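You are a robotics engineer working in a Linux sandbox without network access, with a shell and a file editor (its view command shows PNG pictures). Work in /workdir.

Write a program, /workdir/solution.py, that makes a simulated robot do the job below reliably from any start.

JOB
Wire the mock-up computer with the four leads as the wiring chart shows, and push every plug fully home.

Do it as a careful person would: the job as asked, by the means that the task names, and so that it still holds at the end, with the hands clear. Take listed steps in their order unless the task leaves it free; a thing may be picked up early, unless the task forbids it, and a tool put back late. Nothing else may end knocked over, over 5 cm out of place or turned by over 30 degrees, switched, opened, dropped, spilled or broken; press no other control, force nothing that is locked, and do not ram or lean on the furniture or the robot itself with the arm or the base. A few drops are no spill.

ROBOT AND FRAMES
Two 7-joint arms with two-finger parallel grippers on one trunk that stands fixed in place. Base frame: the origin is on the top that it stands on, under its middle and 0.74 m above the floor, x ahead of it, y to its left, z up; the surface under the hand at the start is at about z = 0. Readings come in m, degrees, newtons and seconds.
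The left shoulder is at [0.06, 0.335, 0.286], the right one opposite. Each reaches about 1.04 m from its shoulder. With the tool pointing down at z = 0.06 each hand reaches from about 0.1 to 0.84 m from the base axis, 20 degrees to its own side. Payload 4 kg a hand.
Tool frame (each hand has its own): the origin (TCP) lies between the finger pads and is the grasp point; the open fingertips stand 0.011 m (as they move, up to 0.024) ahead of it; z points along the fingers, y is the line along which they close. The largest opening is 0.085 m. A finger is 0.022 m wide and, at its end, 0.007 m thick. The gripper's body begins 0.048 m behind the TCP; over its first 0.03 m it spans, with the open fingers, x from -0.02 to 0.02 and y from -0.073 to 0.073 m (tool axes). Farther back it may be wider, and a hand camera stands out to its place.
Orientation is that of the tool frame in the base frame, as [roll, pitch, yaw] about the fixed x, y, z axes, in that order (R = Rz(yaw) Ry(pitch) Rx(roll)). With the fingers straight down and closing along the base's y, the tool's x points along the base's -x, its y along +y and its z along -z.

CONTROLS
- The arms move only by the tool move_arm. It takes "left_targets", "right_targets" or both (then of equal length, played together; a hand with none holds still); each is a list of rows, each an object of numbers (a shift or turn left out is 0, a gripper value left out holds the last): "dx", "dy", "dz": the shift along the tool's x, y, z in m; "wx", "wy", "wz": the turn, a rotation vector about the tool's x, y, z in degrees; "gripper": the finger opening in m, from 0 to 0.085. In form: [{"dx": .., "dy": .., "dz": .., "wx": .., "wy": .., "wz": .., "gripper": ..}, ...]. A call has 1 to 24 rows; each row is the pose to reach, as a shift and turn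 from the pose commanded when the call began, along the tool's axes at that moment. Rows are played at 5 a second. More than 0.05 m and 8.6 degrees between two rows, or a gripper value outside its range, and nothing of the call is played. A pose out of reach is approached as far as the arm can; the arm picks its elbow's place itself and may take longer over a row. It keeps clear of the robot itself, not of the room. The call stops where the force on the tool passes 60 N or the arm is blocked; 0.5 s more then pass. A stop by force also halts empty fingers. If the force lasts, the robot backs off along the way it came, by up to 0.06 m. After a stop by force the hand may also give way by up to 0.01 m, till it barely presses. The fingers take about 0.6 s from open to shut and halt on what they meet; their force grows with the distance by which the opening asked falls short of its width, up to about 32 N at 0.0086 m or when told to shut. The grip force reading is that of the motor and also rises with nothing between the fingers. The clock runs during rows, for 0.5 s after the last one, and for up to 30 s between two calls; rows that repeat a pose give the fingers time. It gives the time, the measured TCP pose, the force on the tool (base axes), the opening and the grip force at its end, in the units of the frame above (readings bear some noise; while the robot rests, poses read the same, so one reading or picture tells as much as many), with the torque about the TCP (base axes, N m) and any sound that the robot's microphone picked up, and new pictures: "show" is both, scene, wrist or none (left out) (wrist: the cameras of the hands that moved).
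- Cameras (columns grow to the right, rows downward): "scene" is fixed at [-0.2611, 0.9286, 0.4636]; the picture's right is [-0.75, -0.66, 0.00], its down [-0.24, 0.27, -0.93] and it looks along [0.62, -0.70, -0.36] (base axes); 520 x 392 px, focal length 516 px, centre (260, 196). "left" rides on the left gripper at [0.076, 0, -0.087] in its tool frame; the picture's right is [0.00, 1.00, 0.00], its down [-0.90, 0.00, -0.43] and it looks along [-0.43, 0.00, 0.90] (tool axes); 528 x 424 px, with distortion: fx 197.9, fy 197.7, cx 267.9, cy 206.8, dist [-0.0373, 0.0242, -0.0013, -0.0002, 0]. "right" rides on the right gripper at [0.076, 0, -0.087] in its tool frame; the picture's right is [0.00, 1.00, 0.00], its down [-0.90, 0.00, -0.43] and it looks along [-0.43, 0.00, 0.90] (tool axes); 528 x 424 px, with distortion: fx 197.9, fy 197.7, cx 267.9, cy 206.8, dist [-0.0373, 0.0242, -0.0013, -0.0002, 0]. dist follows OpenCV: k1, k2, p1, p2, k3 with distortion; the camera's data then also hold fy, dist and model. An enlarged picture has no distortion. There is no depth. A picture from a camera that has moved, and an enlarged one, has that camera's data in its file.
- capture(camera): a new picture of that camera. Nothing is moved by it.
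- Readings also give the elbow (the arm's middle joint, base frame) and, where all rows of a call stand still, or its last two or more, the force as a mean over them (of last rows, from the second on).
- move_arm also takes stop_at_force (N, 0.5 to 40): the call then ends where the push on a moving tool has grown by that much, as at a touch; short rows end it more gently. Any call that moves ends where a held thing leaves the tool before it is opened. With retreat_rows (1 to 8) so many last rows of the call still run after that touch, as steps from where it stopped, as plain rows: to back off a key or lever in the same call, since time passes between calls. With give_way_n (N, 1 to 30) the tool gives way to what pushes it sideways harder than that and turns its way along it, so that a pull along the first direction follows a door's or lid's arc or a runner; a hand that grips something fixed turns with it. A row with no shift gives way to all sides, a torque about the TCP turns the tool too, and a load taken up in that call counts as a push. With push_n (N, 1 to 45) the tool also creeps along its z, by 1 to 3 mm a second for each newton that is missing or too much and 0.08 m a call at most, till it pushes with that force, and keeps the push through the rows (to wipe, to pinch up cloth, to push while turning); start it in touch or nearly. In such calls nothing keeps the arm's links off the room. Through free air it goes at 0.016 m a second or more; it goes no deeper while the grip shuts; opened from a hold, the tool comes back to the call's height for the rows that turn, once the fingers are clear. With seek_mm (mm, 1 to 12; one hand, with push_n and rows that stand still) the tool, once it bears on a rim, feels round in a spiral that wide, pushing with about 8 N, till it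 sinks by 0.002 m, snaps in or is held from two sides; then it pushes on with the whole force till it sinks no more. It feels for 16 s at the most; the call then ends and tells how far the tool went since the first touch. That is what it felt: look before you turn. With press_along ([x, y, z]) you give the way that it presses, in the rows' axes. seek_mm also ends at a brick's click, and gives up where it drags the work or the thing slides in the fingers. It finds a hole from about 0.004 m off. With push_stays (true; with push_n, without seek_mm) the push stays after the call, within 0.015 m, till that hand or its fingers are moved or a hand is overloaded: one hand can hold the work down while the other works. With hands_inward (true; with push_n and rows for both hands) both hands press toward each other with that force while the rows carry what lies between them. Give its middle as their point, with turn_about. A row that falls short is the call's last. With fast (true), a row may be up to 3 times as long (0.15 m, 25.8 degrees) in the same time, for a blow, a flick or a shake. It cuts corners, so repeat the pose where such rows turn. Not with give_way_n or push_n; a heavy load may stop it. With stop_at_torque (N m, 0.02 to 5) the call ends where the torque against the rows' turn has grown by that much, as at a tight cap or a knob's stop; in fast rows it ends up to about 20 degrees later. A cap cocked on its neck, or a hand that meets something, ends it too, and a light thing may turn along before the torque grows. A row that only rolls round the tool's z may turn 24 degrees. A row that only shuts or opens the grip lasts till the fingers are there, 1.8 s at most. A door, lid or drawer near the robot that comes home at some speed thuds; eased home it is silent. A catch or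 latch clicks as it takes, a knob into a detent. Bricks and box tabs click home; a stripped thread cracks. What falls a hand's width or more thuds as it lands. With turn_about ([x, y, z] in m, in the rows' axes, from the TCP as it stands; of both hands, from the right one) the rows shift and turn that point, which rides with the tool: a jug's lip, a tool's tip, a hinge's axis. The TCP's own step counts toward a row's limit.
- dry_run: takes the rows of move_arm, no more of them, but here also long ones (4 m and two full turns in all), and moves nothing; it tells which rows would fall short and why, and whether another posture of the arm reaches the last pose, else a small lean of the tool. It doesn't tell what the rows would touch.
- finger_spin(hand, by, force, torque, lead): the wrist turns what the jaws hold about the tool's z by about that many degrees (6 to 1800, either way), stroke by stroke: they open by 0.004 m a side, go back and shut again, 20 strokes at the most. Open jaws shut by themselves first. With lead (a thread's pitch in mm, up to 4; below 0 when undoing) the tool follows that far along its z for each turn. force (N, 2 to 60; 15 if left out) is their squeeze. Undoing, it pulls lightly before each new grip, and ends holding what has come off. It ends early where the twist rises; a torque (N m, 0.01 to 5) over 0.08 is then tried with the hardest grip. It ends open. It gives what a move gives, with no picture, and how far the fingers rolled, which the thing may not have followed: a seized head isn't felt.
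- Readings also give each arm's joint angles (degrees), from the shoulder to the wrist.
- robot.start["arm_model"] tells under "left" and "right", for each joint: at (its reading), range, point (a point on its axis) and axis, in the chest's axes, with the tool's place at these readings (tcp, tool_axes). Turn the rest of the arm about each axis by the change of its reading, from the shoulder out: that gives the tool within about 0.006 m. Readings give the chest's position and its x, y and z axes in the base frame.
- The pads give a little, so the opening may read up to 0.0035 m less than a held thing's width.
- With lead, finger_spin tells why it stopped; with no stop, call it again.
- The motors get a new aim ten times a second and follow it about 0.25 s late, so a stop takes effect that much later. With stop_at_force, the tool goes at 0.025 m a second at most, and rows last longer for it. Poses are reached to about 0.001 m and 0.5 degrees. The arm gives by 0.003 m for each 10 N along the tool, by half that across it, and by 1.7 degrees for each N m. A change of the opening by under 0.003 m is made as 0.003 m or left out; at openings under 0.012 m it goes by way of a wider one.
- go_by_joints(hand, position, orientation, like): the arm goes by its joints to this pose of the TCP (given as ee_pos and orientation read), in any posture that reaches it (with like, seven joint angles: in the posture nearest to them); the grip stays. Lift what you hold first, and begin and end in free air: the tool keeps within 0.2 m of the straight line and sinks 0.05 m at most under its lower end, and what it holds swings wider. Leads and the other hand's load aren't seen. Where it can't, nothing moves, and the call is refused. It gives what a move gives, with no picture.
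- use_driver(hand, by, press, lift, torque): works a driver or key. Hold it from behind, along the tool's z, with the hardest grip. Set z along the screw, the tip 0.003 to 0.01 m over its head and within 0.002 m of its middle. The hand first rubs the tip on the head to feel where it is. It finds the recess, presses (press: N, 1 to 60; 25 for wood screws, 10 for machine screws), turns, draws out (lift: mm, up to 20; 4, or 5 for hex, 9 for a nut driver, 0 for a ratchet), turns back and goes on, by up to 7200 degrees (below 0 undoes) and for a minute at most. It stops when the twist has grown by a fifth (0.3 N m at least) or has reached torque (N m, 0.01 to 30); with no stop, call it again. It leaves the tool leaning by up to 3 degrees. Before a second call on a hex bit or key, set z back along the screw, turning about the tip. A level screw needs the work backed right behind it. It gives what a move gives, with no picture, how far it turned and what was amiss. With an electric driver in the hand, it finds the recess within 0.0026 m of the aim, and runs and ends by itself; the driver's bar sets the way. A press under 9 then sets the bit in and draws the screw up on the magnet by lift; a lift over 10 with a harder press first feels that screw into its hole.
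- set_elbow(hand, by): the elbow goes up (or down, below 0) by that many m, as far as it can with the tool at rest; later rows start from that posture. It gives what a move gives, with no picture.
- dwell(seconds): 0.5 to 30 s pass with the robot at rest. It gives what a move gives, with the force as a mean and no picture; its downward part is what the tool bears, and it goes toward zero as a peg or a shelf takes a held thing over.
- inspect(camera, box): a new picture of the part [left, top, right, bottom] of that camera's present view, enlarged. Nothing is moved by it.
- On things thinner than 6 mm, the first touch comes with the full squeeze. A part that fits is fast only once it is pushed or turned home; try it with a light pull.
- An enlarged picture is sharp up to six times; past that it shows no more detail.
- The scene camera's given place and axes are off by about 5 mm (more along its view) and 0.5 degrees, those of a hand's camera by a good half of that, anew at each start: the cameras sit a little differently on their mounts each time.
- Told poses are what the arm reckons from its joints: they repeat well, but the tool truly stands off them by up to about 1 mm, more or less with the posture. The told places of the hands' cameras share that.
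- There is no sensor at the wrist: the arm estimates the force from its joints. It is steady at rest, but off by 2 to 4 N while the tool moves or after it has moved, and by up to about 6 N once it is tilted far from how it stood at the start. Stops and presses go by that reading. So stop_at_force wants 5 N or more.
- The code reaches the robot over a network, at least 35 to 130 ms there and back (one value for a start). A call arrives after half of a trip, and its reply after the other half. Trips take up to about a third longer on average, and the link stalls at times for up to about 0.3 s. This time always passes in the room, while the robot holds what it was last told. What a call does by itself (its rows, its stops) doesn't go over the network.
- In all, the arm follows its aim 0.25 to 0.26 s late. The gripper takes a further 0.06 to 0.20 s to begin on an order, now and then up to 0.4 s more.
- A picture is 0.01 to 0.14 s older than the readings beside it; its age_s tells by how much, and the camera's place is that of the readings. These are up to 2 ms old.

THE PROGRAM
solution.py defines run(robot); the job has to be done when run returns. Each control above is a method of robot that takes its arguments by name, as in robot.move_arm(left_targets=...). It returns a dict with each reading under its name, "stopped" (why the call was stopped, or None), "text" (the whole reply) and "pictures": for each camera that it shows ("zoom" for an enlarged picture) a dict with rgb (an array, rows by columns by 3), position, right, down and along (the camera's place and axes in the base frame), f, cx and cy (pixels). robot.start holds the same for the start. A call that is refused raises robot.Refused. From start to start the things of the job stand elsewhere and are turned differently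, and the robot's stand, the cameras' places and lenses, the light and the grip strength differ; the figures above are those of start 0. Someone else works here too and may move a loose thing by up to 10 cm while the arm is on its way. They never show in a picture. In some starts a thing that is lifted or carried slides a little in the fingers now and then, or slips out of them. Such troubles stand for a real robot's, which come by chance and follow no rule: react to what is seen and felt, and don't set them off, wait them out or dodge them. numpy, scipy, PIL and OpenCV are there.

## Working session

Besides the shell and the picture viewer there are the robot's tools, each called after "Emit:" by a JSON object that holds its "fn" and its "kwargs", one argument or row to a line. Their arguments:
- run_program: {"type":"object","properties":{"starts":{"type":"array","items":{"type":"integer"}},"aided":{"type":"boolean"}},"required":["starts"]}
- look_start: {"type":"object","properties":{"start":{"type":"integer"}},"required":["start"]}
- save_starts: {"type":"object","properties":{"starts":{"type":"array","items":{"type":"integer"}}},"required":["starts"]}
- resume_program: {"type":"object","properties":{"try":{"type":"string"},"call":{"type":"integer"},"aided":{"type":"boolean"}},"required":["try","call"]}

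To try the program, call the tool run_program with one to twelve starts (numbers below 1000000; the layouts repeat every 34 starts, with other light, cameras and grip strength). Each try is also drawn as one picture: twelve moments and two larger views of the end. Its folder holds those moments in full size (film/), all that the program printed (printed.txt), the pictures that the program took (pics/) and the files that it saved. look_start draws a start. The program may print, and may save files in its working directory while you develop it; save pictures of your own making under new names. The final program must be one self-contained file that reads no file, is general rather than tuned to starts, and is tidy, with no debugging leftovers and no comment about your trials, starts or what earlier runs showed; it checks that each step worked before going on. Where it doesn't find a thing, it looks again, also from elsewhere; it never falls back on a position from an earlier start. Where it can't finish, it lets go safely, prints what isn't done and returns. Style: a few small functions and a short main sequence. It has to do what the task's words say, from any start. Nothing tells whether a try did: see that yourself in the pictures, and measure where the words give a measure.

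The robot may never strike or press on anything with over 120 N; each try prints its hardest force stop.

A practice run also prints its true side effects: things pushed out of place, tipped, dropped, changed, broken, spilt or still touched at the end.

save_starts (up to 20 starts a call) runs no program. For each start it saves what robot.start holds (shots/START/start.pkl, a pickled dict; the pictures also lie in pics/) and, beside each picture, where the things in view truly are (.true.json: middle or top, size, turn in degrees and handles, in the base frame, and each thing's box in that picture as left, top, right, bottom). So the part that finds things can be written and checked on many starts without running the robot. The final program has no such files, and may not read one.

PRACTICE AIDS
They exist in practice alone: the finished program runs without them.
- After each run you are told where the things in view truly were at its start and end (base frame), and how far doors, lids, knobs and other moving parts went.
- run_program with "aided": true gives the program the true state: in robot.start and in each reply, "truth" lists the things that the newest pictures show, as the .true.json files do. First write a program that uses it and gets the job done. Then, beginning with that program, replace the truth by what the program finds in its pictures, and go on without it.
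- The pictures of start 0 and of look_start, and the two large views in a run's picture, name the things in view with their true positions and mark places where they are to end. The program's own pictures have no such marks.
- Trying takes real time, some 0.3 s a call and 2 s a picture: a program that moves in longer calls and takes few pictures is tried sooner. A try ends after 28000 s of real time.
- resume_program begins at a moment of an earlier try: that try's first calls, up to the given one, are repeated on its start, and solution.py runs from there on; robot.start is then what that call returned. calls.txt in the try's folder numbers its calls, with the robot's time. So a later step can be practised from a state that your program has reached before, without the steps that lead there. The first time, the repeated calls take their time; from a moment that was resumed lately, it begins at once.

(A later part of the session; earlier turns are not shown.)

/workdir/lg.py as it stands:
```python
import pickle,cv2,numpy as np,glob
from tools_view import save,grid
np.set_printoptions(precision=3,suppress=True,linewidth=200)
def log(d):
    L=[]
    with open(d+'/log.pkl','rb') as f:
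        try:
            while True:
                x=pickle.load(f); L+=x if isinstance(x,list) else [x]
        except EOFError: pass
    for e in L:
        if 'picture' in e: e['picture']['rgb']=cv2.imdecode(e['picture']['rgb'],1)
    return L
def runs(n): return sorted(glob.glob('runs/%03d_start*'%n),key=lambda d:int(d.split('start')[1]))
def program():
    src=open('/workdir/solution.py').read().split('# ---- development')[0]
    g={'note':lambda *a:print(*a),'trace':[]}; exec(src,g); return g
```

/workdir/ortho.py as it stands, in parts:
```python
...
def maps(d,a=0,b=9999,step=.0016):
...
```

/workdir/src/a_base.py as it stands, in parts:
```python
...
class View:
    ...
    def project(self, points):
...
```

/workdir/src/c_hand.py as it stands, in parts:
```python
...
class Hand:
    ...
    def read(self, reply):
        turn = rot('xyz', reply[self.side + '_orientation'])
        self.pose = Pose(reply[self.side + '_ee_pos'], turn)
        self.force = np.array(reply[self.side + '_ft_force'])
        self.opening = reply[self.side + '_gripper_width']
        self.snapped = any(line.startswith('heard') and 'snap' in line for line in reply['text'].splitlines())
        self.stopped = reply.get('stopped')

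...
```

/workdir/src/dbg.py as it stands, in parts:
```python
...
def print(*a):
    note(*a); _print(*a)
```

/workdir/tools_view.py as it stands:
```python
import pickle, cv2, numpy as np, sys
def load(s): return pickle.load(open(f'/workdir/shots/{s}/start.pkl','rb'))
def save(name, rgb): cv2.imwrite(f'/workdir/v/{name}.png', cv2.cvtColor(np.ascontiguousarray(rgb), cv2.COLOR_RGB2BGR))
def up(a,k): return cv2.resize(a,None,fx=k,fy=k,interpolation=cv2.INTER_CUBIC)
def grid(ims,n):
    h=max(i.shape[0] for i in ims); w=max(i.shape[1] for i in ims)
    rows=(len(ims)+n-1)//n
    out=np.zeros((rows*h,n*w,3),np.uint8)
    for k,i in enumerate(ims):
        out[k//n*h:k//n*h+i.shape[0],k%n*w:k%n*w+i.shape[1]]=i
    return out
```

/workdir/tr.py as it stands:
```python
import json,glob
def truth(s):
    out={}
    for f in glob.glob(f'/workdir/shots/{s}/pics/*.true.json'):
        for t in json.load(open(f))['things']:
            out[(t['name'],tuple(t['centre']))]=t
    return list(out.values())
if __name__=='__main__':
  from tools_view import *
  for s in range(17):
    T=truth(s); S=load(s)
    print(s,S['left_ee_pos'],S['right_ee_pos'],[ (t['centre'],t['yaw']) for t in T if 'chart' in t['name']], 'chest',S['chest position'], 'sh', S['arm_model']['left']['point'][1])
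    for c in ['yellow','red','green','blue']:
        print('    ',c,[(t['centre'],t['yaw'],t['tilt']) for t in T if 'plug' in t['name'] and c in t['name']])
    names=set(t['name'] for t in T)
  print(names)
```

```bash
cd /workdir && cat > k3.py <<'E'
import numpy as np
L1,L2,W=.42,.314,.309
def j6(r,z,lean):
    a=np.radians(lean); t=np.array([np.sin(a),-np.cos(a)])
    w=np.array([r,z-.286])-W*t; D=np.linalg.norm(w)
    if D>L1+L2: return np.nan,D
    b=np.arctan2(w[1],w[0])+np.arccos((L1*L1+D*D-L2*L2)/(2*L1*D))
    f=w-L1*np.array([np.cos(b),np.sin(b)])
    return np.degrees(np.arccos(f@t/L2)),D
print('r    ',*['%6d'%l for l in (-16,0,10,20,30,40)])
for z in (.39,.33):
  for r in np.arange(.15,.72,.05):
    print('%.2f %.2f'%(z,r),*['%3.0f/%2.0f'%(j6(r,z,l)[0],j6(r,z,l)[1]*100) for l in (-16,0,10,20,30,40)])
E
python k3.py; grep -c . runs/017_start9/moves.txt; awk '{print}' runs/018_start25/moves.txt | tail -22 | cut -c1-150
```

```text
r        -16      0     10     20     30     40
0.39 0.15 104/46  95/44  89/42  82/40  76/37  69/34
0.39 0.20 103/49  92/46  84/43  76/41  68/37  60/34
0.39 0.25 103/52  90/48  81/45  72/42  62/38  52/34
0.39 0.30 104/56  89/51  79/48  68/44  58/40  46/36
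0.39 0.35 106/59  89/54  78/50  66/46  54/42  41/37
0.39 0.40 109/63  90/57  78/54  65/49  52/45  38/40
0.39 0.45 114/67  93/61  79/57  66/52  51/47  36/42
0.39 0.50 123/71  97/65  82/60  67/56  51/51  35/45
0.39 0.55 nan/75 103/69  86/64  69/59  53/54  36/49
0.39 0.60 nan/79 116/73  92/68  73/63  55/58  37/53
0.39 0.65 nan/84 nan/77 103/72  78/67  59/62  40/57
0.39 0.70 nan/88 nan/81 nan/76  88/71  64/66  44/61
0.33 0.15  93/41  84/38  78/36  72/34  66/31  61/28
0.33 0.20  92/44  80/41  73/38  66/35  58/31  50/28
0.33 0.25  92/48  78/43  70/40  61/36  51/33  41/29
0.33 0.30  93/51  78/46  68/43  57/39  46/34  34/30
0.33 0.35  95/55  78/50  67/46  55/41  42/37  29/32
0.33 0.40  98/59  80/53  67/49  54/45  40/40  25/35
0.33 0.45 103/63  82/57  69/53  55/48  40/43  24/38
0.33 0.50 110/68  86/61  71/57  56/52  40/47  24/41
0.33 0.55 122/72  91/65  75/61  58/56  42/50  25/45
0.33 0.60 nan/77  99/70  80/65  62/60  45/54  27/49
0.33 0.65 nan/81 nan/74  87/69  67/64  48/59  30/53
0.33 0.70 nan/86 nan/78 nan/73  74/68  53/63  34/57
306
34 66 travel<take [280 59 115] [0 -1 21] q[15 32 -50 120 -144 -44 -109] f[1 0 2] o25.2  
35 67 take<<module> [281 58 40] [0 0 21] q[24 40 -38 124 -132 -33 -119] f[0 1 1] o25.2  
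36 68 take<<module> [281 58 40] [0 0 21] q[24 40 -38 124 -132 -33 -119] f[-1 2 0] o25.2  
37 69 take<<module> [281 59 25] [0 -1 21] q[26 42 -36 124 -128 -31 -123] f[1 0 0] o25.2  
38 71 squeeze<take<<module> [281 59 25] [0 -1 21] q[26 42 -36 124 -128 -31 -123] f[1 0 0] o17.1  
39 72 <module><_run_code [281 58 85] [0 -1 21] q[19 35 -46 121 -139 -40 -114] f[0 0 -1] o17.1  
41 74 <module><_run_code [282 59 145] [0 -1 21] q[12 29 -54 117 -148 -50 -105] f[1 2 -1] o17.1  
43 75 <module><_run_code [281 59 205] [0 -1 21] q[6 23 -60 111 -156 -59 -98] f[1 2 -1] o17.1  
45 77 <module><_run_code [282 59 266] [0 -1 21] q[1 19 -65 104 -161 -69 -92] f[-1 1 0] o17.1  
47 78 <module><_run_code [281 59 325] [0 -1 21] q[-2 15 -67 96 -165 -79 -88] f[-1 0 -1] o17.1  
49 79 <module><_run_code [281 59 385] [0 -1 21] q[-2 13 -67 86 -167 -90 -86] f[0 1 -2] o17.1  
51 81 <module><_run_code [300 85 388] [0 0 0] q[-14 15 -76 86 -166 -90 -61] f[1 -1 -2] o17.1  
53 82 <module><_run_code [301 86 329] [0 0 0] q[-13 16 -74 96 -164 -80 -63] f[-1 0 -1] o17.1  
55 83 <module><_run_code [300 85 269] [0 0 0] q[-9 19 -70 105 -161 -70 -67] f[1 3 -1] o17.1  
57 85 <module><_run_code [300 86 208] [0 0 0] q[-3 24 -65 112 -155 -60 -73] f[0 2 -1] o17.1  
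59 86 <module><_run_code [300 86 149] [0 0 0] q[3 30 -59 118 -147 -51 -81] f[0 2 1] o17.1  
61 87 <module><_run_code [301 86 88] [0 0 0] q[10 36 -50 122 -138 -41 -89] f[0 1 -1] o16.8  
63 88 <module><_run_code [300 86 30] [0 0 0] q[17 42 -40 125 -128 -32 -97] f[1 0 0] o16.8  
65 90 squeeze<let_go<<module> [300 86 30] [0 0 0] q[17 42 -40 125 -128 -32 -97] f[1 0 0] o24.9  
66 92 let_go<<module> [300 85 130] [0 0 0] q[5 31 -56 119 -145 -48 -82] f[1 1 1] o24.9  
68 95 travel<__init__ [269 356 250] [0 0 0] q[-89 35 -119 125 -149 -76 -43] f[2 0 0] o85.3  
70 98 travel<__init__ [269 15 250] [0 0 0] q[9 26 -67 101 -154 -70 -84] f[-1 3 1] o85.3  
```

```bash
cd /workdir && cat > off.py <<'E'
import re,sys
from lg import *
G=program(); G['note']=lambda *a:None
Pose,View=G['Pose'],G['View']
class Fake:
    def __init__(s,pair): s.pair=list(pair); s.pose=None
    def travel(s,*a,**k): pass
    def look_at(s,*a):
        e=s.pair.pop(0); return View(e['picture'],e['mount'],e['wood'])
def rig_of(d):
    N=open(d+'/notes.txt').read()
    r=re.findall(r'rig \[.*?\] \[ *([-\d.]+) +([-\d.]+)',N)[-1]
    return Pose([float(r[0])/1000,float(r[1])/1000,0])
def surveys(d):
    L=[e for e in log(d) if e['tag'] in('__init__','survey')]
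    for e,f in zip(L[::2],L[1::2]):
        if e['at'][1]<f['at'][1]: e,f=f,e
        yield e,f
def bench(d,pair,wired=set()): return G['Bench'](Fake(pair),rig_of(d),set(wired),np.zeros(3))
COL={'yellow':(230,190,0),'red':(220,30,30),'green':(30,150,40),'blue':(40,80,230)}
def draw(b,k=1.3):
    im=np.full(b.cells.shape[:2]+(3,),235,np.uint8)
    for c in COL: im[b.maps[c]>.5]=COL[c]
    return cv2.resize(np.ascontiguousarray(im[::-1,::-1][:,40:-30]),None,fx=k,fy=k,interpolation=cv2.INTER_NEAREST)
E
cat > t11.py <<'E'
from off import *
def grow(mask,n): return cv2.dilate(np.uint8(mask>.5),cv2.getStructuringElement(cv2.MORPH_ELLIPSE,(2*n+1,2*n+1)))
def lies_on(b,top,below):
    _,pieces,stats,_=cv2.connectedComponentsWithStats(np.uint8(b.maps[below]>.5))
    _,joints=cv2.connectedComponents(grow(b.maps[top],2)&grow(b.maps[below],6))
    both=(pieces>0)&(joints>0)&(stats[pieces,cv2.CC_STAT_AREA]>=8)
    return len(set(zip(joints[both],pieces[both])))>len(set(joints[both]))
ims=[];seen=set()
for n in (12,13,15,17,18):
  for d in runs(n):
    s=d.split('start')[1]
    try: P=list(surveys(d))
    except Exception as e: print(d,e); continue
    if not P: continue
    for p in ([P[0]] if s not in seen else [])+(P[1:4:2] if n==17 else []):
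        b=bench(d,p); im=draw(b,1.15)
        t=' '.join('%s>%s'%(a[0],c[0]) for a in COL for c in COL if a!=c and lies_on(b,a,c))
        cv2.putText(im,'%d/%s %s'%(n,s,t),(3,12),0,.5,(0,0,0),1); im[-1]=0; im[:,-1]=0; ims.append(im)
    seen.add(s)
save('s',grid(ims,4)); print(len(ims))
E
python t11.py
```

```text
Traceback (most recent call last):
  File "/workdir/t11.py", line 16, in <module>
    b=bench(d,p); im=draw(b,1.15)
  File "/workdir/off.py", line 19, in bench
    def bench(d,pair,wired=set()): return G['Bench'](Fake(pair),rig_of(d),set(wired),np.zeros(3))
                                                                ~~~~~~^^^
  File "/workdir/off.py", line 11, in rig_of
    N=open(d+'/notes.txt').read()
      ~~~~^^^^^^^^^^^^^^^^
FileNotFoundError: [Errno 2] No such file or directory: 'runs/012_start1/notes.txt'
```

View /workdir/v/s.png

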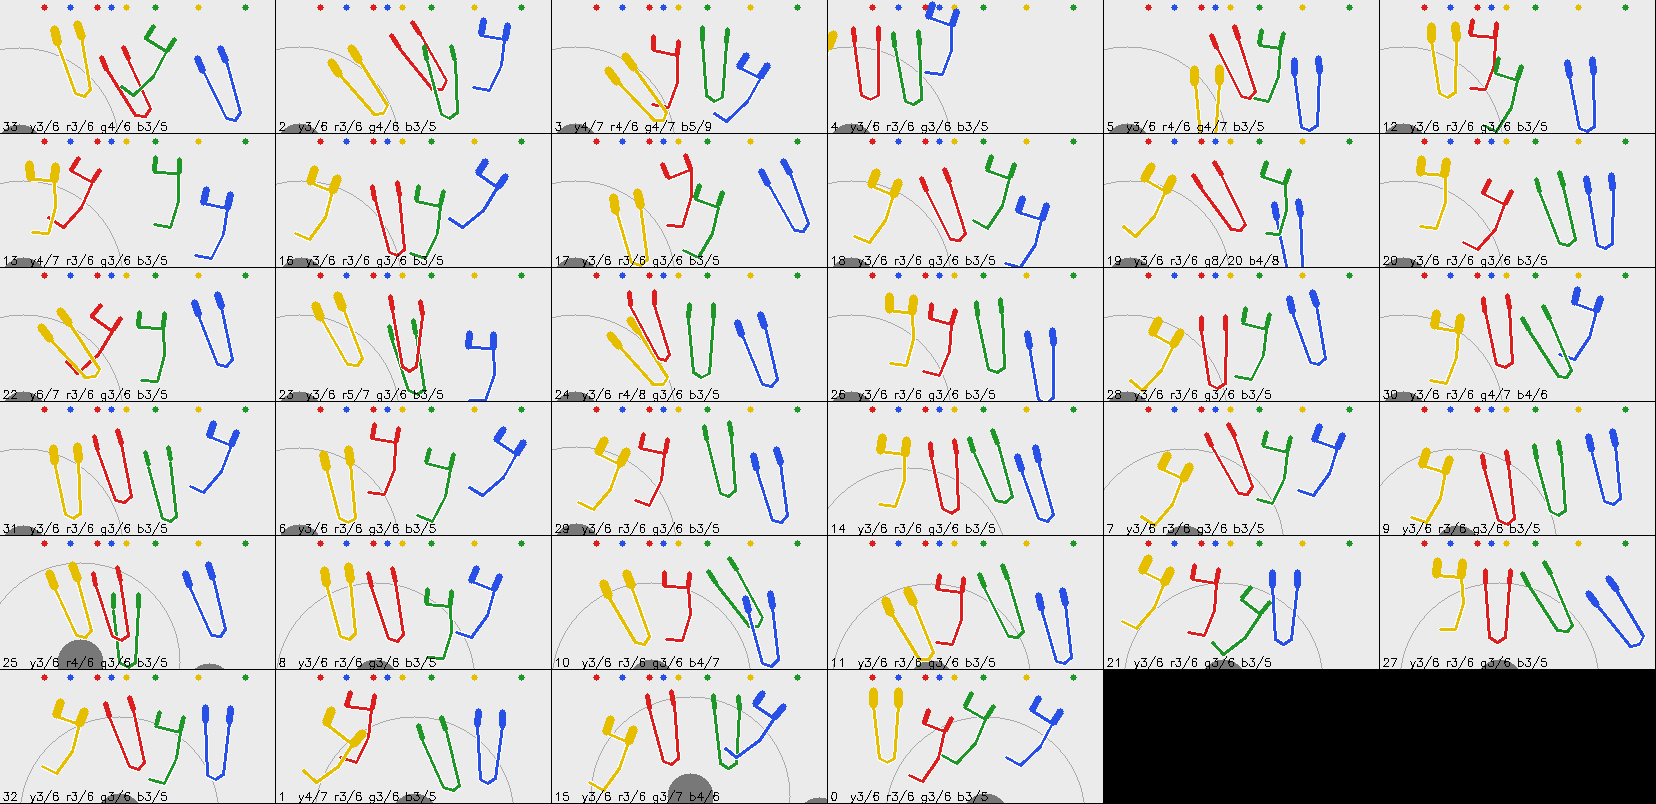

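```bash
cd /workdir && grep -h '^rig' runs/012_start1/printed.txt runs/015_start21/*.txt | head; python - <<'E'
import re
s=open('/workdir/off.py').read()
s=s.replace("N=open(d+'/notes.txt').read()","N=''.join(open(f).read() for f in glob.glob(d+'/notes.txt')+glob.glob(d+'/printed.txt'))")
open('/workdir/off.py','w').write(s)
s=open('/workdir/t11.py').read()
s=s.replace("        b=bench(d,p); im=draw(b,1.15)","        try: b=bench(d,p); im=draw(b,1.15)\n        except Exception as e: print(d,repr(e)); continue")
open('/workdir/t11.py','w').write(s)
E
python t11.py
```

```text
runs/012_start1 IndexError('list index out of range')
runs/012_start2 IndexError('list index out of range')
runs/012_start4 IndexError('list index out of range')
runs/012_start14 IndexError('list index out of range')
runs/012_start15 IndexError('list index out of range')
runs/012_start24 IndexError('list index out of range')
runs/012_start25 IndexError('list index out of range')
runs/012_start33 IndexError('list index out of range')
runs/013_start12 KeyError('wood')
15
```

```bash
cd /workdir && head -c 600 runs/012_start2/printed.txt; python - <<'E'
import sys; sys.path.insert(0,'/workdir')
from lg import *
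L=log('runs/012_start2'); print([(e.get('tag'),list(e)) for e in L][:30:6], [e.get('tag') for e in L])
E
```

```text
3 [1.1, 21.4, -64.1, 88.5, -160.4, -82.3, -66.2]
True 1 True True [0.42  0.035 0.   ] [2.1, 28.9, -68.4, 95.2, -152.5, -75.0, -75.3]
[('first', ['tag', 'by', 'picture', 'mount', 'at', 'turn', 'opening', 'truth', 'call']), ('close', ['tag', 'by', 'picture', 'mount', 'at', 'turn', 'opening', 'truth', 'call'])] ['first', 'second', 'survey', 'survey', 'close', 'close', 'close']
```

View /workdir/v/s.png

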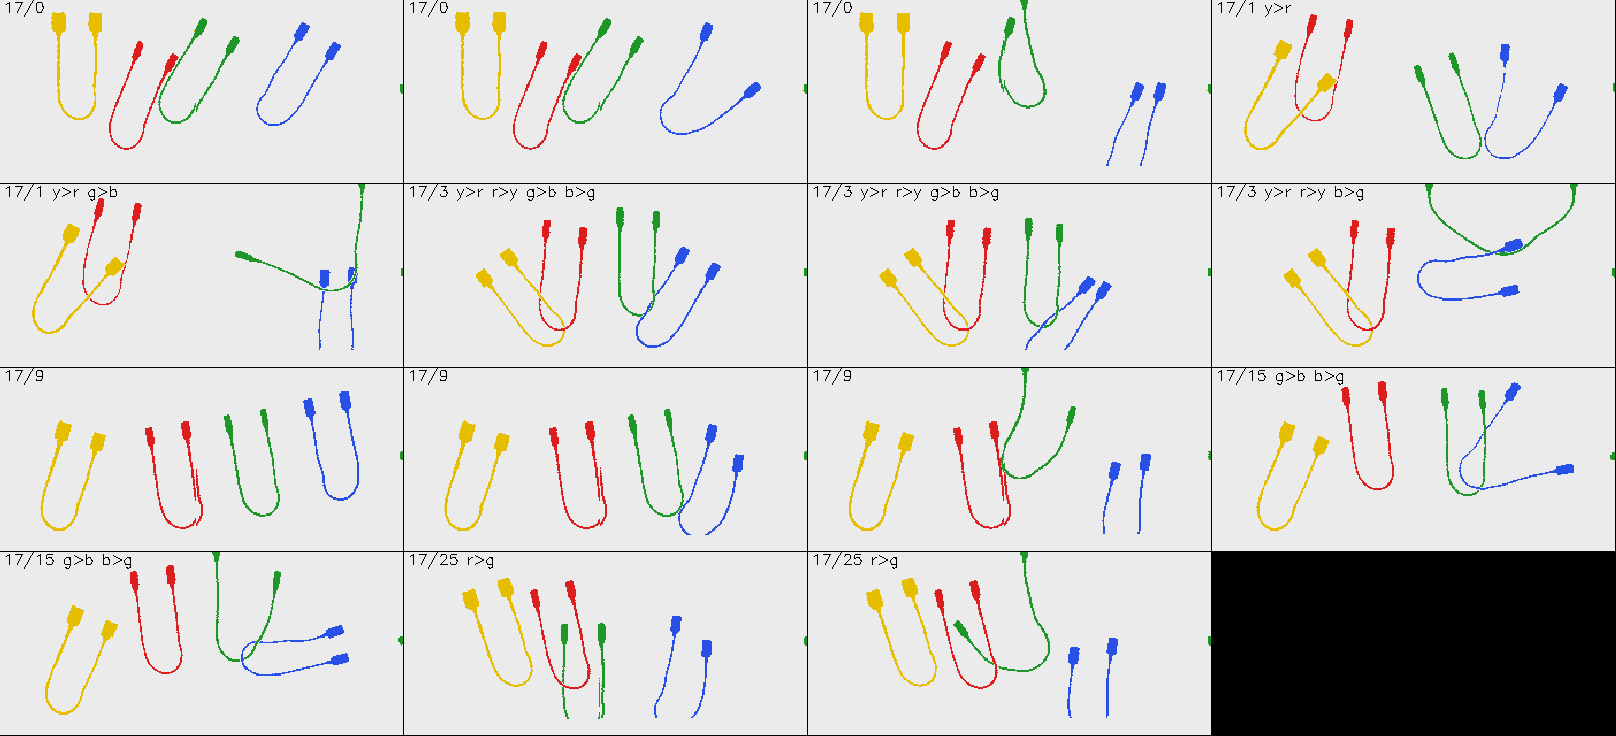

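```bash
cd /workdir && cat > t12.py <<'E'
from off import *
sample,lattice,span=G['sample'],G['lattice'],G['span']
ims=[]
for d,xc,yc,k in (('runs/017_start3',-.225,.075,0),('runs/017_start3',-.225,-.075,1),('runs/017_start15',-.17,-.10,1),('runs/012_start33',-.22,0,0),('runs/012_start2',-.2,-.03,1),('runs/012_start24',-.17,.08,0)):
    e=next(surveys(d))[k]
    rig=rig_of(d).at if '017' in d else np.array([.42,.035,0])
    cells=lattice(xc+span(.065,-.065,-.0005),yc+span(.065,-.065,-.0005),.004)+rig
    ims.append(sample(np.float32(e['picture']['rgb']),View(e['picture'],e['mount']).project(cells)).astype(np.uint8))
save('s',grid(ims,6))
E
python t12.py
```

```text
(no output)
```

View /workdir/v/s.png

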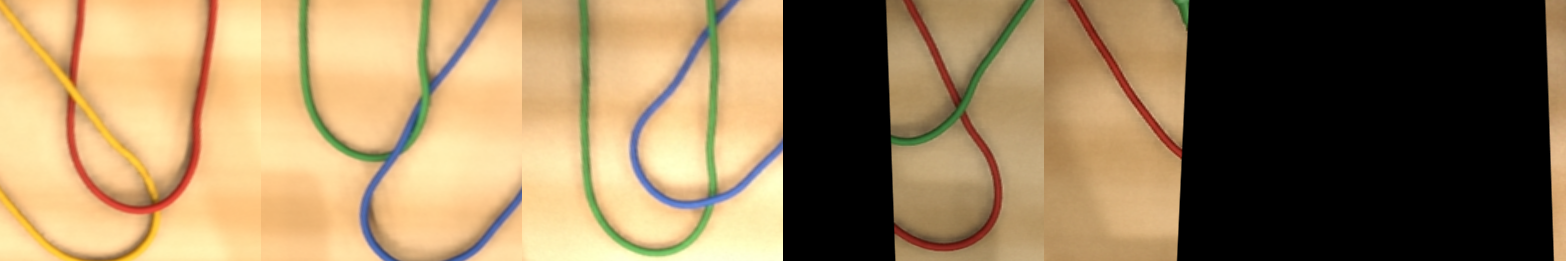

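```bash
cd /workdir && cat > t13.py <<'E'
from off import *
L=log('runs/017_start0'); ims=[]
print([(e['tag'],e['call']) for e in L if e['tag'] in ('measure_rig','check_hold')])
R=[e for e in L if e['tag']=='measure_rig']
for e in R[:4]:
    im=e['picture']['rgb'][::-1,::-1]; h,w=im.shape[:2]; ims.append(cv2.resize(im[h//4:-h//4,w//4:-w//4],(400,320),interpolation=cv2.INTER_CUBIC))
C=[e for e in L if e['tag']=='check_hold']
for e in (C[0],C[2],C[4],C[-1]): ims.append(cv2.resize(e['picture']['rgb'][::-1,::-1],(400,320)))
save('s',grid(ims,4))
E
python t13.py; python - <<'E'
import sys; sys.path.insert(0,'/workdir')
from tr import truth
print([t for t in truth(0) if 'yellow video plug' in t['name']][0])
E
```

```text
[('measure_rig', 9), ('measure_rig', 11), ('measure_rig', 13), ('measure_rig', 15), ('measure_rig', 17), ('measure_rig', 19), ('measure_rig', 21), ('measure_rig', 23), ('check_hold', 84), ('check_hold', 120), ('check_hold', 157), ('check_hold', 192), ('check_hold', 227), ('check_hold', 262), ('check_hold', 297), ('check_hold', 353)]
{'name': 'yellow video plug', 'centre': [0.371, 0.626, 0.006], 'size': [0.021, 0.011, 0.048], 'yaw': -90.0, 'tilt': 90, 'foot_top_z': [0.0, 0.011], 'box': [325, 128, 336, 151]}
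```

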